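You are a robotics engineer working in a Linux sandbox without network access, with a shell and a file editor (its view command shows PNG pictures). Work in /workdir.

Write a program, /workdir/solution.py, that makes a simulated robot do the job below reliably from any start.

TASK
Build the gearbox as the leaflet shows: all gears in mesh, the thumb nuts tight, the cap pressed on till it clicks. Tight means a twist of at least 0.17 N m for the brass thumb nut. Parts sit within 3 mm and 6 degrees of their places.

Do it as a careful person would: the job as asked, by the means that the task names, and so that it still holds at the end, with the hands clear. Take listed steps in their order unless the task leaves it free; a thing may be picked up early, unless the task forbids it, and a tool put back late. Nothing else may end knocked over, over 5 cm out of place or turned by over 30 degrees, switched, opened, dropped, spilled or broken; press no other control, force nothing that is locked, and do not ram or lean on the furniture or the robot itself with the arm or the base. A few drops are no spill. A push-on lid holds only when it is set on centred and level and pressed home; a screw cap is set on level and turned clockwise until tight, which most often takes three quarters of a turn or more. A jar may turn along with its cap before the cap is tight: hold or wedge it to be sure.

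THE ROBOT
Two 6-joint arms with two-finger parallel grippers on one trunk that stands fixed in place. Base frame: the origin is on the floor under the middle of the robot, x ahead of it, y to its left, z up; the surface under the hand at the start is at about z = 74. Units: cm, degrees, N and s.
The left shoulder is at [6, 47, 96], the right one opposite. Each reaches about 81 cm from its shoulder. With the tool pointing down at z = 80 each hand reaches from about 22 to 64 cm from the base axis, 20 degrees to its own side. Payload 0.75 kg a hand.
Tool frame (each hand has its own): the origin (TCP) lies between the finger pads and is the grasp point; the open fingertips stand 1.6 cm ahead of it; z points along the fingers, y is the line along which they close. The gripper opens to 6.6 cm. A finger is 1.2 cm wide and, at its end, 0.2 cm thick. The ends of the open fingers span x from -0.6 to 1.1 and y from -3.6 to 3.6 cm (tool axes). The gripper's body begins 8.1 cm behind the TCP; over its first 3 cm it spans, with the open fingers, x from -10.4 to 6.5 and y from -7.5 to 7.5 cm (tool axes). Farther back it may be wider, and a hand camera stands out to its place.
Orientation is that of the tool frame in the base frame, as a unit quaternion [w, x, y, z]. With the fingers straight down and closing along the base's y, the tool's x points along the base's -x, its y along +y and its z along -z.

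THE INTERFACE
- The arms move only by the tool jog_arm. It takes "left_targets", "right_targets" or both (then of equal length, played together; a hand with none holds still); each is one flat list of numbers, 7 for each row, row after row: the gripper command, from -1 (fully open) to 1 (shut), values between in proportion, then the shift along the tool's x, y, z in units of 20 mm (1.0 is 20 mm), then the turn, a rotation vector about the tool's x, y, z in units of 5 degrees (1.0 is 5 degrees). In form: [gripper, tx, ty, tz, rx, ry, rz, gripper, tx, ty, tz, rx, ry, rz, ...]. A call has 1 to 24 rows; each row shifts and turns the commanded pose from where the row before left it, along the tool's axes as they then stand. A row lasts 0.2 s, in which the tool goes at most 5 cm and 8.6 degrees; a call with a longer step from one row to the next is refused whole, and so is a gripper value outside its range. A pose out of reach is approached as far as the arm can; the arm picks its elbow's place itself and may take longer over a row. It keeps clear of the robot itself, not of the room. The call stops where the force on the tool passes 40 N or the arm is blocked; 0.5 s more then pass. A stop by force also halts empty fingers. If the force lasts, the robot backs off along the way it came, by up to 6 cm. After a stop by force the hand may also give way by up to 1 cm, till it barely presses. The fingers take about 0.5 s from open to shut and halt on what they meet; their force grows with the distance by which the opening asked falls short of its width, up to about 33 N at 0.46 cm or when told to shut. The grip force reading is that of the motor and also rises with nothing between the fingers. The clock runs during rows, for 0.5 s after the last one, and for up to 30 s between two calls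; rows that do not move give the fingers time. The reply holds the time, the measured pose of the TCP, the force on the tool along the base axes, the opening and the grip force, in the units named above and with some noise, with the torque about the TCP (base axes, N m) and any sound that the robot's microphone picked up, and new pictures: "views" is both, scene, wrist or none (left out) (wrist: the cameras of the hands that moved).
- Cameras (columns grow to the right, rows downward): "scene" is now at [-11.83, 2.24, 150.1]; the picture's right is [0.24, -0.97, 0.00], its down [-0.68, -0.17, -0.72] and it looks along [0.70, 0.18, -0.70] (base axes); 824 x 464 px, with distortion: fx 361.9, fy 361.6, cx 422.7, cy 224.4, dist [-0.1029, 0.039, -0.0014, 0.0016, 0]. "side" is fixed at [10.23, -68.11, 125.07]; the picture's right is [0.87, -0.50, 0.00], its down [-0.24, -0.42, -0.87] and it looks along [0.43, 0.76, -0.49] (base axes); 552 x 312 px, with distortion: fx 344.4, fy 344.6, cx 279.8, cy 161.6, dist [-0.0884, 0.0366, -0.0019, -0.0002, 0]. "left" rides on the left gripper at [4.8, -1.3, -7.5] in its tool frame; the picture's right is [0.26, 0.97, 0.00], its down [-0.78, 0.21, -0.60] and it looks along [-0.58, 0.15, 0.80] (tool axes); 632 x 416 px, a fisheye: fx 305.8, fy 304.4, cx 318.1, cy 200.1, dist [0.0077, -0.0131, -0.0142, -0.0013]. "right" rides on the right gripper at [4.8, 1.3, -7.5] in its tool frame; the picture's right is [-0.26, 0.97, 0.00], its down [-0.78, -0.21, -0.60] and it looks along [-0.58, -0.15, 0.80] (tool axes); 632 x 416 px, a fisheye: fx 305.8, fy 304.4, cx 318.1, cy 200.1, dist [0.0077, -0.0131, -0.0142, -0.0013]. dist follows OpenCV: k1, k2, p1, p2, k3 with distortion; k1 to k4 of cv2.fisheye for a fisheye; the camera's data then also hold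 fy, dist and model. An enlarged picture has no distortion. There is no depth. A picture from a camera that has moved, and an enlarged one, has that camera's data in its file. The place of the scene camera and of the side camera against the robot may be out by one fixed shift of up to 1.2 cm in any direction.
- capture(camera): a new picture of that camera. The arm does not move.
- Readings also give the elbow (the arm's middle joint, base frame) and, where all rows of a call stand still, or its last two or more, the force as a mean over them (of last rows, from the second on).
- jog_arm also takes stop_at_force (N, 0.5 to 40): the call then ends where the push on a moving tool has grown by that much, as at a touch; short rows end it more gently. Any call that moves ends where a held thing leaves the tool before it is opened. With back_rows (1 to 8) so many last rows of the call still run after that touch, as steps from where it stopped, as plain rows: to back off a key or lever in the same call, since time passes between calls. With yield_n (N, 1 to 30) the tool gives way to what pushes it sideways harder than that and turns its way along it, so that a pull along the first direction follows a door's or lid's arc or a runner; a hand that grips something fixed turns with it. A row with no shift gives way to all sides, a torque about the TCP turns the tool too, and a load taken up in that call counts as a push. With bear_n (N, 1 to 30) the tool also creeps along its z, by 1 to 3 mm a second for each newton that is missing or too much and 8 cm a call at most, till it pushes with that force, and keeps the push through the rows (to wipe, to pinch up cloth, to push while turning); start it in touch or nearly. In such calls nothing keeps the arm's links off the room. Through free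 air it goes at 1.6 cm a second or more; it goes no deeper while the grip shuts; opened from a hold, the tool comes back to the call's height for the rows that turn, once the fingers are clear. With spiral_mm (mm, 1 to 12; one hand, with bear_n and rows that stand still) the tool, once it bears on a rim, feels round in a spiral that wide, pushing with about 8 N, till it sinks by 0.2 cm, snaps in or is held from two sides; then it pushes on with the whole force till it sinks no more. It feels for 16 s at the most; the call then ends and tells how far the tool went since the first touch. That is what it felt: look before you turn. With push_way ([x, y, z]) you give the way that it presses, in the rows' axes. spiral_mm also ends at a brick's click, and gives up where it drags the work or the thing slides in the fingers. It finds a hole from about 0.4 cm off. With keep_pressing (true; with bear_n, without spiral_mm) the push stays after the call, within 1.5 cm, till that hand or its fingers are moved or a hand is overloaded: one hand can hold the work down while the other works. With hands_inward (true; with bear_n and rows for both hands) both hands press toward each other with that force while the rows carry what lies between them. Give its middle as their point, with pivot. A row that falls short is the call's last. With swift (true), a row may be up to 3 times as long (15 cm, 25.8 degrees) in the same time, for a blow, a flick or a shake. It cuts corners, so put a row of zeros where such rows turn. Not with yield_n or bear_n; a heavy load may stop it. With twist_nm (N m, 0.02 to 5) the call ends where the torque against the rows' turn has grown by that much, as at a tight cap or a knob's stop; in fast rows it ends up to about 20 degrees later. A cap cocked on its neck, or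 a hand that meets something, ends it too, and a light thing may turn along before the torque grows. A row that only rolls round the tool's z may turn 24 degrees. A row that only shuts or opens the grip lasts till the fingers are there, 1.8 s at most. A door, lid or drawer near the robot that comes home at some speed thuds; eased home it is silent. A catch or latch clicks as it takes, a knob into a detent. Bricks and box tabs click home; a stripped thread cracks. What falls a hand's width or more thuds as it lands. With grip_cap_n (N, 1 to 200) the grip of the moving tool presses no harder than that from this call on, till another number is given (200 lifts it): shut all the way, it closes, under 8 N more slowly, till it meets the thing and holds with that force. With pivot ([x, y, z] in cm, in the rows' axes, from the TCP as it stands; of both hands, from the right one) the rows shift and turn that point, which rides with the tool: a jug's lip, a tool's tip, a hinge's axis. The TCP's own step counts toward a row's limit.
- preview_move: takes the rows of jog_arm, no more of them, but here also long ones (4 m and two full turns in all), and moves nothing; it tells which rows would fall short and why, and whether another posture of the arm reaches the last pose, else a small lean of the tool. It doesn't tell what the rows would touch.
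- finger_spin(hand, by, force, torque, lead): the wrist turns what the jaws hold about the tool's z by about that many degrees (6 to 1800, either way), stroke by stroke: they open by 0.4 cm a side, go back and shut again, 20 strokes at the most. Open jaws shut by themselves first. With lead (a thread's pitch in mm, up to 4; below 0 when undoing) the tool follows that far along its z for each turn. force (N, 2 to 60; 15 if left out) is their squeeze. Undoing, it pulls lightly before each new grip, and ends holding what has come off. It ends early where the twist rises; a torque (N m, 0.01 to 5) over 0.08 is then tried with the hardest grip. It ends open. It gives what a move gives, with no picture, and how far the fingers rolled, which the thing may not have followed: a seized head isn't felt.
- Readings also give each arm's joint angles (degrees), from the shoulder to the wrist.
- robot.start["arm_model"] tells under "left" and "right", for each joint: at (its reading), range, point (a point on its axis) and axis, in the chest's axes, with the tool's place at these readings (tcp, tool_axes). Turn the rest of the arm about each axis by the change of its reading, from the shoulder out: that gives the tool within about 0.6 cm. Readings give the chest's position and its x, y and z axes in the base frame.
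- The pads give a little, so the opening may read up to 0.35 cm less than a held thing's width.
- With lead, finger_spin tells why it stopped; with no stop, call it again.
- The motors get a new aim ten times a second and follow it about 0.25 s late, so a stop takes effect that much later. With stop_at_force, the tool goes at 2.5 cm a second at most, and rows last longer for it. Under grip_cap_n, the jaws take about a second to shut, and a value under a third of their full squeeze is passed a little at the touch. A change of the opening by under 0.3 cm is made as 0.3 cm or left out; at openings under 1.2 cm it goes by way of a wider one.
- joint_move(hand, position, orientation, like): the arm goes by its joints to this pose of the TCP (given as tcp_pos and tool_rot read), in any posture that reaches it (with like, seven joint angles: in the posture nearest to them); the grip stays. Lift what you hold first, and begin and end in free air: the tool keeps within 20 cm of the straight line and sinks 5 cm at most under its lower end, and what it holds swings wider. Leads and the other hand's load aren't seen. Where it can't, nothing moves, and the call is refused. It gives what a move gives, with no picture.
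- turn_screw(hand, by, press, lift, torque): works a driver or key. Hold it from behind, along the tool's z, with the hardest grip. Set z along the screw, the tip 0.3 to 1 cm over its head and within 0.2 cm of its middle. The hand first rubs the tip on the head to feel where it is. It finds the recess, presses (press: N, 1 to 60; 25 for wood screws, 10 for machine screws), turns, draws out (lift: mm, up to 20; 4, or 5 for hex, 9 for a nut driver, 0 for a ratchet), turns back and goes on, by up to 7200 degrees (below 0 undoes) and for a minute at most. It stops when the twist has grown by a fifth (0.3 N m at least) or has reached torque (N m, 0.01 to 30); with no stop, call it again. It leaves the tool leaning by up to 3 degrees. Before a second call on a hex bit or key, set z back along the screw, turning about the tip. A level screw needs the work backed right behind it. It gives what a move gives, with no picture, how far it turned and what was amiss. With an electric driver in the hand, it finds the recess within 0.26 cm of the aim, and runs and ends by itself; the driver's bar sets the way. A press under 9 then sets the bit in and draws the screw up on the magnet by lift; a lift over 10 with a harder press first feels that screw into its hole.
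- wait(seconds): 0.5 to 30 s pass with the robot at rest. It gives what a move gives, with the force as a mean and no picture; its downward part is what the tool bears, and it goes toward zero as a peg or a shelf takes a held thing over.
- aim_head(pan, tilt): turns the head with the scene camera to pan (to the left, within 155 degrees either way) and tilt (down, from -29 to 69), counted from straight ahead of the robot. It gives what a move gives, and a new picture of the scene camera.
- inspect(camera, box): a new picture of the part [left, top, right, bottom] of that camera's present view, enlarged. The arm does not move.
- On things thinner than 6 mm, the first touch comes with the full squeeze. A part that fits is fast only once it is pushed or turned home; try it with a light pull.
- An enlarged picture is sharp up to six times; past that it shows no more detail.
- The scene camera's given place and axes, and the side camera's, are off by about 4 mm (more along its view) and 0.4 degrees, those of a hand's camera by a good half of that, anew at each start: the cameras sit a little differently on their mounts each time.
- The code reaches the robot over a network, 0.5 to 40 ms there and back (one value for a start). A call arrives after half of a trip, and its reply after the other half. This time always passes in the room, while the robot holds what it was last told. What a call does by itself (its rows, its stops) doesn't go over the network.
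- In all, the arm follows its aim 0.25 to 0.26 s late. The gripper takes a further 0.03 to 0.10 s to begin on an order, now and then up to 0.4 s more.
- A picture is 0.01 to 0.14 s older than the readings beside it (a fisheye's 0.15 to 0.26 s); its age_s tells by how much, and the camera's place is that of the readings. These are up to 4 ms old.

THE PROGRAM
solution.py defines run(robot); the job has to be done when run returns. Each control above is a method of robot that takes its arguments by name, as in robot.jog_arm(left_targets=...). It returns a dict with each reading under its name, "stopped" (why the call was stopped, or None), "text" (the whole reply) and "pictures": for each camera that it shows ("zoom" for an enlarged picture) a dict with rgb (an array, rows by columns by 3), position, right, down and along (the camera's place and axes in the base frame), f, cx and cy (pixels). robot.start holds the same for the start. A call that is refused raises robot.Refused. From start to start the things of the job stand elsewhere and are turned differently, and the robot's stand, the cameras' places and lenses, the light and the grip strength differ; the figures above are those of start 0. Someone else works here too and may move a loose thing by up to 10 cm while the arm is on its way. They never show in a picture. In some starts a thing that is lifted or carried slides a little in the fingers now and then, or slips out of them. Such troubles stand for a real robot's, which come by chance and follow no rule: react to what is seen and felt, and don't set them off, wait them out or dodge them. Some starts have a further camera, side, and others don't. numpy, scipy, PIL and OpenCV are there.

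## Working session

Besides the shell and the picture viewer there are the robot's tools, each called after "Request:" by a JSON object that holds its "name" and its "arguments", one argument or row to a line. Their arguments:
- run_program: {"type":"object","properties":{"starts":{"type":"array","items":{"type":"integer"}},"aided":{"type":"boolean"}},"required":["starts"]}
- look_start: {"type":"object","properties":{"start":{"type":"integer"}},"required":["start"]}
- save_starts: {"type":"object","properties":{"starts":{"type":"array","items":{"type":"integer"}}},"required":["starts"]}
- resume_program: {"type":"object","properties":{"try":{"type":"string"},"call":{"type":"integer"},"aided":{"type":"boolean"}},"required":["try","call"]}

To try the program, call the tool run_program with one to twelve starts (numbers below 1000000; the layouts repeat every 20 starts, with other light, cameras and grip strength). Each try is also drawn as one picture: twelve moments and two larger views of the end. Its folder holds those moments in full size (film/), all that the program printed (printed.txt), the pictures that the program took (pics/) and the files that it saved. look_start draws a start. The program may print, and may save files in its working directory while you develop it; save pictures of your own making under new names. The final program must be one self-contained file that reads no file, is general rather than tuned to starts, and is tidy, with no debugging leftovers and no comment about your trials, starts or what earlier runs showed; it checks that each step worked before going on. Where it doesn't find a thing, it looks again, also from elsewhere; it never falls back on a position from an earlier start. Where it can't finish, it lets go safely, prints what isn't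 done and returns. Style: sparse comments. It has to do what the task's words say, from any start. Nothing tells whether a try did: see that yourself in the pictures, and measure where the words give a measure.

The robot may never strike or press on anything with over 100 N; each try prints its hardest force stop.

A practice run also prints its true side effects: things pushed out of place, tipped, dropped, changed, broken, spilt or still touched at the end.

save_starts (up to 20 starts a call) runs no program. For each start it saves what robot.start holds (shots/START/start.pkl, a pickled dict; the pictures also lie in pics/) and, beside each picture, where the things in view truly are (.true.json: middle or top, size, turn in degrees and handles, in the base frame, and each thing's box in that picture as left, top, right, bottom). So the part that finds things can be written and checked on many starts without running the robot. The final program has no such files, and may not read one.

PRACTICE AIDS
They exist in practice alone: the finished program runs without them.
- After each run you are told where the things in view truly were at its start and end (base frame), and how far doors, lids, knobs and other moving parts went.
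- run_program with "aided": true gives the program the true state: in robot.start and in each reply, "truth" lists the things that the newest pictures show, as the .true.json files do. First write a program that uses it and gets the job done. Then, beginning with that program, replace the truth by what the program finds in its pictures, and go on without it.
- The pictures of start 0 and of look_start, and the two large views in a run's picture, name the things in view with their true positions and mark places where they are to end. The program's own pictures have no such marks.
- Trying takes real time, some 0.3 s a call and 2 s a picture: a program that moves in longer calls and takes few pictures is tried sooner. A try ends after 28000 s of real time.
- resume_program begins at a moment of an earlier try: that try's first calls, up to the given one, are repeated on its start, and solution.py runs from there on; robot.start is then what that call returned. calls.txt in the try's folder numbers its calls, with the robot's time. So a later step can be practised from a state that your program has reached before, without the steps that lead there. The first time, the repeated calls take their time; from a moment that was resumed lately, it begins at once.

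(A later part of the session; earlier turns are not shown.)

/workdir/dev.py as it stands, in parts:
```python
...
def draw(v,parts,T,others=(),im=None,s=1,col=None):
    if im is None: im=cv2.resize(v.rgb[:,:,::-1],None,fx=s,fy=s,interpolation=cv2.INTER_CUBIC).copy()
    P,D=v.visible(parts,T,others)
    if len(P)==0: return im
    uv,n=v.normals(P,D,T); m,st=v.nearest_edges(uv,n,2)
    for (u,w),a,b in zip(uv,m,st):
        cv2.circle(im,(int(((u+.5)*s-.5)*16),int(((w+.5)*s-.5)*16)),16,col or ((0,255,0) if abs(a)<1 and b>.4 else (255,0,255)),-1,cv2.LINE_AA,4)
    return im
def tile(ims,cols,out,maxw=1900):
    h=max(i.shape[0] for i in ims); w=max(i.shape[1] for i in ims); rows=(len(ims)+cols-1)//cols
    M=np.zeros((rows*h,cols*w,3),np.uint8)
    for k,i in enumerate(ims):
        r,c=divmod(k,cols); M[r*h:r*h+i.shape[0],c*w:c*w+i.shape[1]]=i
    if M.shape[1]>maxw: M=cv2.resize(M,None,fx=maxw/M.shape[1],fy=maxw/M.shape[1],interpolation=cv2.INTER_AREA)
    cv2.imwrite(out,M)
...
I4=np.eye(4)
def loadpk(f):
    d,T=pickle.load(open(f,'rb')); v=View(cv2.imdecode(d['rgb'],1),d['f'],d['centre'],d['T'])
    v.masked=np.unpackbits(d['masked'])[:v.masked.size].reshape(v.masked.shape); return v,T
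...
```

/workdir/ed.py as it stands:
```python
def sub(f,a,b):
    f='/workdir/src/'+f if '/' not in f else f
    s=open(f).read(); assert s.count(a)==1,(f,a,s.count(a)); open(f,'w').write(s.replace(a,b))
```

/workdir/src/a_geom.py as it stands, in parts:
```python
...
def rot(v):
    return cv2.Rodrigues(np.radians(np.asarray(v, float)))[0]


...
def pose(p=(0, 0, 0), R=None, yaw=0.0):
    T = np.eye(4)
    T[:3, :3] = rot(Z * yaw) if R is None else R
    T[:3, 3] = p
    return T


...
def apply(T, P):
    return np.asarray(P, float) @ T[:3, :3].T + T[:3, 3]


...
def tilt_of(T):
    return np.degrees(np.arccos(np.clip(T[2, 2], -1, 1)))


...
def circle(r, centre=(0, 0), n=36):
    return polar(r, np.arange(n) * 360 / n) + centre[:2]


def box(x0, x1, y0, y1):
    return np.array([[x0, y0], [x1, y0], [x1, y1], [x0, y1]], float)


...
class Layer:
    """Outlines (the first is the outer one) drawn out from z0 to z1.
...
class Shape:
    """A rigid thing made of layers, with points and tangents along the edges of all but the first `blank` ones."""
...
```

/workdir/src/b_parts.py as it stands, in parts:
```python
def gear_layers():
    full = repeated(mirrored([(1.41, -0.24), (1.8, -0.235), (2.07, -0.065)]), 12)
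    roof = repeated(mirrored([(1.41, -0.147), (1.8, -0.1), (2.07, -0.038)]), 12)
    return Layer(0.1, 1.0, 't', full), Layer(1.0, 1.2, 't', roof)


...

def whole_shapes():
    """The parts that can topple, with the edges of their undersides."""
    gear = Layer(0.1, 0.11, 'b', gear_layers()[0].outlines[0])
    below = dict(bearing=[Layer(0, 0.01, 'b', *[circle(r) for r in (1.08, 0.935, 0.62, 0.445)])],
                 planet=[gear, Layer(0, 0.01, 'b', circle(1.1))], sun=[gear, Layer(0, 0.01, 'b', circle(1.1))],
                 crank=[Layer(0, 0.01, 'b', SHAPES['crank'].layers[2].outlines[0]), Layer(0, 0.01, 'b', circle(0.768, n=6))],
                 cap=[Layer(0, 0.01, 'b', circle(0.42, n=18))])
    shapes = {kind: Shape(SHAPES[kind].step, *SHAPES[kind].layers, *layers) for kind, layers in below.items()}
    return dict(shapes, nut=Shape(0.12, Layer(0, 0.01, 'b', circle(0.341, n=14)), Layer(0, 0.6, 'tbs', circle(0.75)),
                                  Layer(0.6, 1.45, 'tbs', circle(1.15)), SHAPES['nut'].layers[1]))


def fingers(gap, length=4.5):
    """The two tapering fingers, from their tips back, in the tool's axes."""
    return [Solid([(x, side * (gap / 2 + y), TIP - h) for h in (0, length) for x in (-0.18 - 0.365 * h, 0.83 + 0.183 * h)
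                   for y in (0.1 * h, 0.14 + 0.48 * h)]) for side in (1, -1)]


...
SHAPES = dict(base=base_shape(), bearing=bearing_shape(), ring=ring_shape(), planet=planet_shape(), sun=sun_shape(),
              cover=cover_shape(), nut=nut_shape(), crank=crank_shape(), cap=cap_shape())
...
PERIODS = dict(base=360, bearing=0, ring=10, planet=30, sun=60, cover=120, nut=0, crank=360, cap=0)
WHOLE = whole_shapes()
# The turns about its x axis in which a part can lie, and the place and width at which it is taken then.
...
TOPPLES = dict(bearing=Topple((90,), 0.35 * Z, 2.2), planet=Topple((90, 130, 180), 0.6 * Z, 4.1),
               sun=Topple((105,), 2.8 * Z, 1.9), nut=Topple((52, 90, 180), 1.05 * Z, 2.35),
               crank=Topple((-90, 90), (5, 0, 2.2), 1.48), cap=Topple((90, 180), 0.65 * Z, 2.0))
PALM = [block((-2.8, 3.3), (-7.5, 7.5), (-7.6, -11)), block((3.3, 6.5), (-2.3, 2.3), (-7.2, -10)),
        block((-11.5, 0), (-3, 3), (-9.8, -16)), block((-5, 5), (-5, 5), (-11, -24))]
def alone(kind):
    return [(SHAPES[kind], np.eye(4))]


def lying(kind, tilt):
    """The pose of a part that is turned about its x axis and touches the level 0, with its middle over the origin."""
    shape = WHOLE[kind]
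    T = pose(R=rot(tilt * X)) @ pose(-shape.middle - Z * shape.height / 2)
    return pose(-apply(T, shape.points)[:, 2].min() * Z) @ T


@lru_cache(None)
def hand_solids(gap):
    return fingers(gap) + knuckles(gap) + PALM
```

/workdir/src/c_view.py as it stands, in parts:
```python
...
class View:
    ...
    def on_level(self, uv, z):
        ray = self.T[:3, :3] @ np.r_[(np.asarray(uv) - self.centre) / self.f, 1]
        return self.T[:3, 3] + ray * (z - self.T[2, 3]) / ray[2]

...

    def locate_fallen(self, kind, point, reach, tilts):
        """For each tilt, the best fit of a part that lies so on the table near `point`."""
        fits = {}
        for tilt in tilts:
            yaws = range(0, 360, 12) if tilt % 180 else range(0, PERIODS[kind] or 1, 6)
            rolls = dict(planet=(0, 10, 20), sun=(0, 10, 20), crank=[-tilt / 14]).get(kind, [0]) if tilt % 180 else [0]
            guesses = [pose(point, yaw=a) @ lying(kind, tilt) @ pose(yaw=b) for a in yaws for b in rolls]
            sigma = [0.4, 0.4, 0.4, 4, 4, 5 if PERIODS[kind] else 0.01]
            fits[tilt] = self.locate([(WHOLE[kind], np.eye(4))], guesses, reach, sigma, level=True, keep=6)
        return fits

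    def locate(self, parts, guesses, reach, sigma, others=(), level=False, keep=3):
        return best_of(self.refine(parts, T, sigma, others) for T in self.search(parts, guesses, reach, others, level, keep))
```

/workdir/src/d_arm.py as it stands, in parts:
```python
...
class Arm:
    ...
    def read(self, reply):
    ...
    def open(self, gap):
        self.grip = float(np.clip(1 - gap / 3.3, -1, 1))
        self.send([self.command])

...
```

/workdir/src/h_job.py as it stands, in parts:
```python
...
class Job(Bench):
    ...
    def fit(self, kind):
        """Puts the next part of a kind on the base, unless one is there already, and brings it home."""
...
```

View /tmp/m1.png

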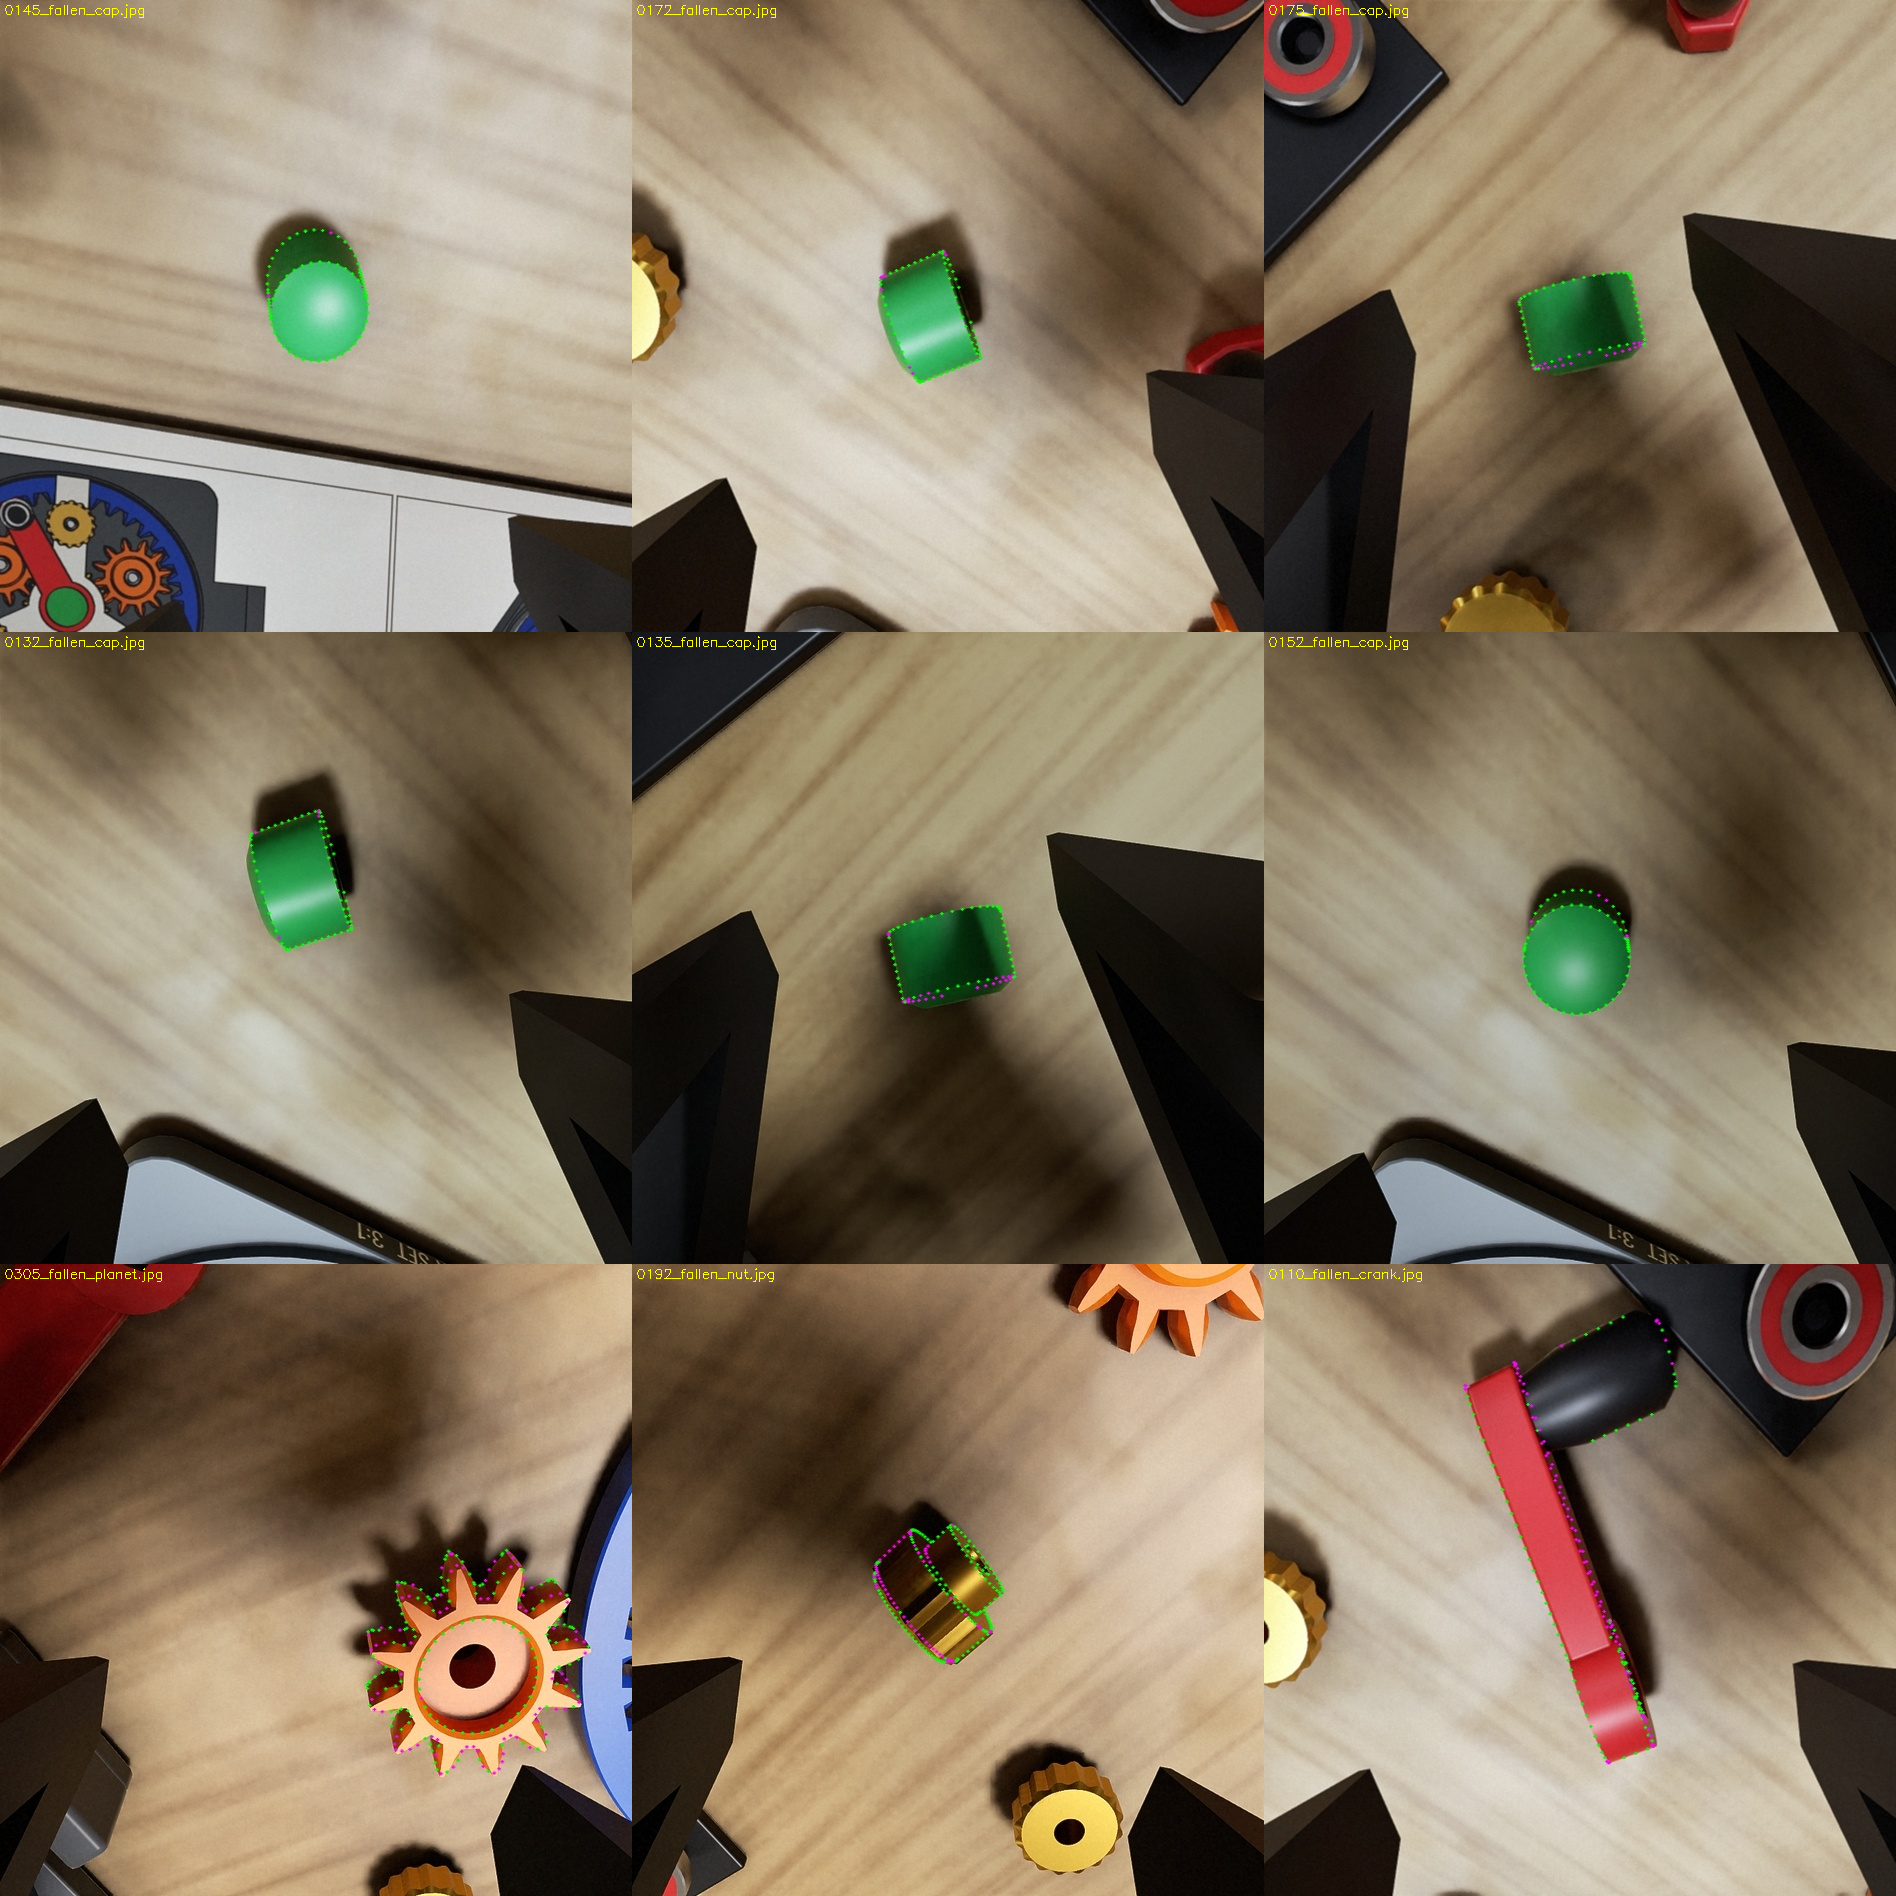

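```bash
cd /workdir; python3 - <<'E'
from ed import sub
sub('b_parts.py','''    gear = Layer(0.1, 0.11, 'b', gear_layers()[0].outlines[0])
    below = dict(bearing=[Layer(0, 0.01, 'b', *[circle(r) for r in (1.08, 0.935, 0.62, 0.445)])],
                 planet=[gear, Layer(0, 0.01, 'b', circle(1.1))], sun=[gear, Layer(0, 0.01, 'b', circle(1.1))],
''','''    full, roof = (layer.outlines[0] for layer in gear_layers())
    gear = [Layer(0.1, 1.0, 's', full), Layer(0, 0.1, 'b', roof, circle(1.15))]
    below = dict(bearing=[Layer(0, 0.01, 'b', *[circle(r) for r in (1.08, 0.935, 0.62, 0.445)])], planet=gear, sun=gear,
''')
E
cat > t_fall.py <<'E'
from dev import *
import re
ims=[]
for f in sys.argv[1:]:
    v,T=loadpk(f); kind=f.split('_')[-1][:-3]
    middle=v.on_level(v.size/2,75.0); middle[2]=74.1
    t0=time.time(); fits=v.locate_fallen(kind,middle,3.5,(0,)+TOPPLES[kind].tilts)
    tilt=max(fits,key=lambda t:fits[t].support)
    print(f[-32:],{t:round(float(x.support),2) for t,x in fits.items()},fits[tilt].T[:3,3],round(tilt_of(fits[tilt].T)),round(time.time()-t0,1))
    ims.append(draw(v,[(WHOLE[kind],I4)],fits[tilt].T))
tile(ims,3,'/tmp/m1.png')
E
A=runs/055_start102/s; B=runs/055_start105/s
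python3 t_fall.py $A/0076_fallen_sun.pk $B/0075_fallen_sun.pk $B/0087_fallen_sun.pk $B/0305_fallen_planet.pk $B/0317_fallen_planet.pk $A/0356_fallen_planet.pk $B/0343_fallen_planet.pk $B/0279_fallen_planet.pk $B/0051_fallen_sun.pk
```

```text
55_start102/s/0076_fallen_sun.pk {0: 0.1, 105: 0.23} [35.81 14.13 76.32] 104 1.1
55_start105/s/0075_fallen_sun.pk {0: 0.12, 105: 0.31} [33.9  23.17 76.48] 104 1.0
55_start105/s/0087_fallen_sun.pk {0: 0.13, 105: 0.42} [33.9  23.24 76.51] 105 1.0
start105/s/0305_fallen_planet.pk {0: 0.24, 90: 0.21, 130: 0.26, 180: 0.7} [46.43 21.   76.54] 179 1.6
start105/s/0317_fallen_planet.pk {0: 0.26, 90: 0.19, 130: 0.25, 180: 0.68} [46.45 21.02 76.54] 179 1.6
start102/s/0356_fallen_planet.pk {0: 0.15, 90: 0.18, 130: 0.18, 180: 0.18} [43.72 27.16 76.12] 90 1.6
start105/s/0343_fallen_planet.pk {0: 0.13, 90: 0.13, 130: 0.16, 180: 0.17} [42.73 15.53 76.33] 179 1.7
start105/s/0279_fallen_planet.pk {0: 0.8, 90: 0.21, 130: 0.24, 180: 0.26} [26.94 32.6  74.18] 0 1.7
55_start105/s/0051_fallen_sun.pk {0: 0.78, 105: 0.15} [35.27 30.78 74.22] 1 1.0
```

View /tmp/m1.png

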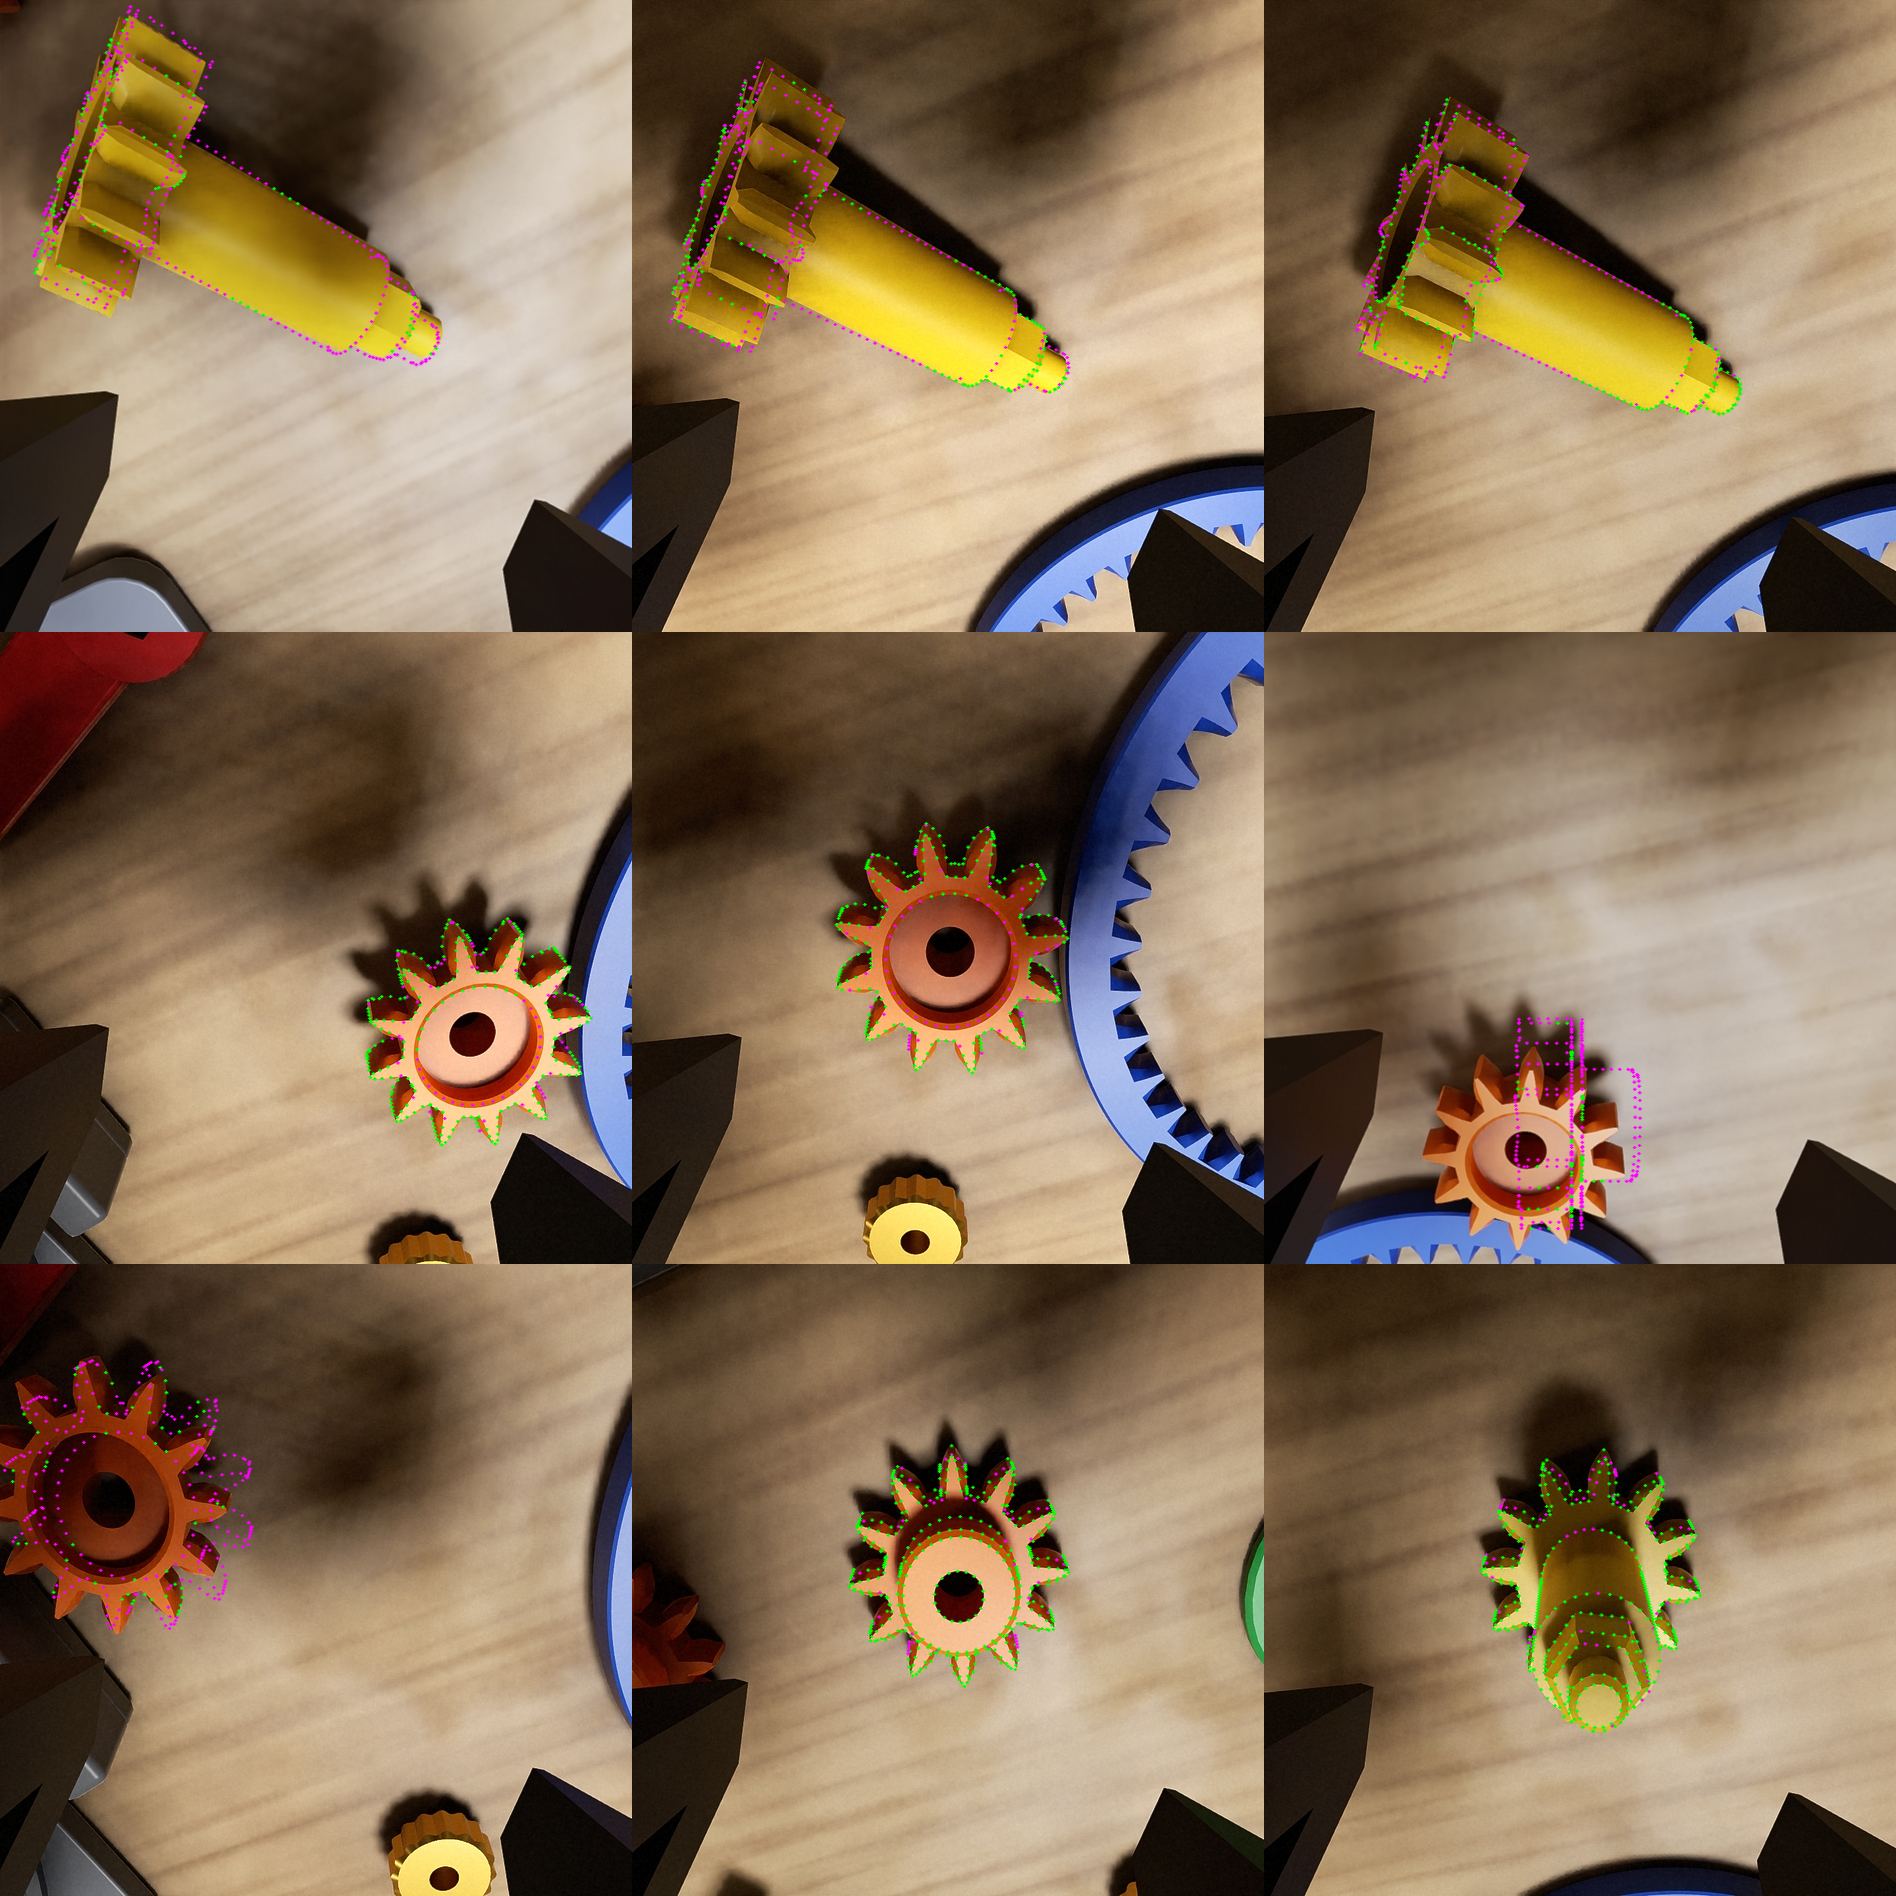

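```bash
cd /workdir; python3 - <<'E'
from ed import sub
import re
s=open('src/b_parts.py').read()
a=s.index('def whole_shapes():'); b=s.index('def fingers(')
s=s[:a]+'''def fallen_shapes():
    """The parts that topple easily, with the edges that show when they lie."""
    crank, cap, nut = (SHAPES[kind].layers for kind in ('crank', 'cap', 'nut'))
    return dict(sun=Shape(0.12, *SHAPES['sun'].layers, blank=2),
                crank=Shape(0.2, *crank, Layer(0, 0.01, 'b', crank[2].outlines[0]), Layer(0, 0.01, 'b', circle(0.768, n=6))),
                cap=Shape(0.12, cap[0], Layer(0, 0.01, 'b', circle(0.42, n=18)),
                          Layer(1.21, 1.375, 't', box(-0.5, 0.5, -0.02, 0.02))),
                nut=Shape(0.12, Layer(0, 0.01, 'b', circle(0.341, n=14)), Layer(0, 0.6, 'tbs', circle(0.75)),
                          Layer(0.6, 1.45, 'tbs', circle(1.15)), nut[1]))


'''+s[b:]
a=s.index('WHOLE = whole'); b=s.index('PALM = [')
s=s[:a]+'''FALLEN = fallen_shapes()
# The turns about its x axis in which a part can lie, and the place and width at which it is taken then.
Topple = namedtuple('Topple', 'tilts waist width')
TOPPLES = dict(sun=Topple((105,), 2.8 * Z, 1.9), nut=Topple((52, 90, 180), 1.05 * Z, 2.35),
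               crank=Topple((-90, 90), (5, 0, 2.2), 1.48), cap=Topple((90, 180), 0.65 * Z, 2.0))
'''+s[b:]
a=s.index('def lying('); b=s.index('@lru_cache(None)\ndef hand_solids')
s=s[:a]+'''def lying(kind, tilt):
    """The pose of a part that is turned about its x axis and touches the level 0, with its middle over the origin."""
    shape = FALLEN[kind]
    T = pose(R=rot(tilt * X)) @ pose(-shape.middle - Z * shape.height / 2)
    corners = [np.r_[p, z] for layer in shape.layers for p in layer.outlines[0] for z in (layer.z0, layer.z1)]
    return pose(-apply(T, corners)[:, 2].min() * Z) @ T


'''+s[b:]
open('src/b_parts.py','w').write(s)
s=open('src/c_view.py').read()
a=s.index('    def locate_fallen('); b=s.index('    def locate(self')
s=s[:a]+'''    def locate_fallen(self, kind, point, reach, tilts):
        """The tilt and the fit of a part that lies in one of these ways on the table near `point`."""
        fits = {}
        for tilt in tilts:
            rest = lying(kind, tilt) @ pose(yaw=-tilt / 14 * (kind == 'crank'))
            guesses = [pose(point, yaw=a) @ rest for a in range(0, 360 if tilt % 180 else PERIODS[kind] or 1, 6)]
            sigma = [0.4, 0.4, 0.4, 4, 4, 5 if PERIODS[kind] else 0.01]
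            parts = [(FALLEN[kind], np.eye(4))] if tilt else alone(kind)
            fits[tilt] = self.locate(parts, guesses, reach, sigma, level=True, keep=8)
        self.fits = {t: round(float(f.support), 2) for t, f in fits.items()}  #dbg
        return max(fits.items(), key=lambda item: item[1].support)

'''+s[b:]
open('src/c_view.py','w').write(s)
E
cat > t_fall.py <<'E'
from dev import *
import re
ims=[]
for f in sys.argv[1:]:
    v,T=loadpk(f); kind=f.split('_')[-1][:-3]
    middle=v.on_level(v.size/2,75.0); middle[2]=74.1
    t0=time.time(); tilt,fit=v.locate_fallen(kind,middle,3.5,(0,)+TOPPLES[kind].tilts)
    print(f[-32:],v.fits,fit.T[:3,3],round(tilt_of(fit.T)),'axis',fit.T[:3,2],'was',T[:3,2],round(time.time()-t0,1))
    ims.append(draw(v,[(FALLEN[kind] if tilt else SHAPES[kind],I4)],fit.T))
tile(ims,3,'/tmp/m1.png')
E
A=runs/055_start102/s; B=runs/055_start105/s
python3 t_fall.py $A/0076_fallen_sun.pk $B/0075_fallen_sun.pk $B/0087_fallen_sun.pk $A/0172_fallen_cap.pk $A/0175_fallen_cap.pk $B/0132_fallen_cap.pk $B/0135_fallen_cap.pk $B/0095_fallen_crank.pk $A/0110_fallen_crank.pk
```

```text
55_start102/s/0076_fallen_sun.pk {0: 0.1, 105: 0.67} [35.89 14.05 76.48] 105 axis [ 0.81  0.53 -0.27] was [ 0.83  0.51 -0.25] 0.5
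55_start105/s/0075_fallen_sun.pk {0: 0.13, 105: 0.67} [33.83 23.3  76.58] 105 axis [ 0.74  0.62 -0.26] was [ 0.74  0.63 -0.24] 0.5
55_start105/s/0087_fallen_sun.pk {0: 0.14, 105: 0.66} [33.86 23.3  76.57] 105 axis [ 0.74  0.62 -0.26] was [ 0.72  0.64 -0.25] 0.5
55_start102/s/0172_fallen_cap.pk {0: 0.37, 90: 0.57, 180: 0.22} [35.66 -5.93 75.13] 90 axis [ 0.87 -0.5   0.  ] was [-0.87  0.49 -0.  ] 0.3
55_start102/s/0175_fallen_cap.pk {0: 0.39, 90: 0.59, 180: 0.31} [35.69 -5.97 75.07] 89 axis [ 0.88 -0.48  0.02] was [ 0.87 -0.49  0.01] 0.3
55_start105/s/0132_fallen_cap.pk {0: 0.35, 90: 0.61, 180: 0.21} [33.99 -5.66 75.26] 90 axis [ 0.85 -0.53 -0.  ] was [-0.85  0.53 -0.  ] 0.3
55_start105/s/0135_fallen_cap.pk {0: 0.39, 90: 0.55, 180: 0.35} [34.02 -5.7  75.24] 89 axis [ 0.85 -0.52  0.03] was [ 0.85 -0.52  0.  ] 0.3
_start105/s/0095_fallen_crank.pk {0: 0.42, -90: 0.13, 90: 0.14} [37.79 18.05 74.23] 0 axis [-0.01  0.01  1.  ] was [-0.    0.01  1.  ] 0.8
_start102/s/0110_fallen_crank.pk {0: 0.24, -90: 0.34, 90: 0.44} [36.69 -5.23 75.45] 92 axis [-0.87  0.49 -0.04] was [-0.87  0.49 -0.04] 0.8
```

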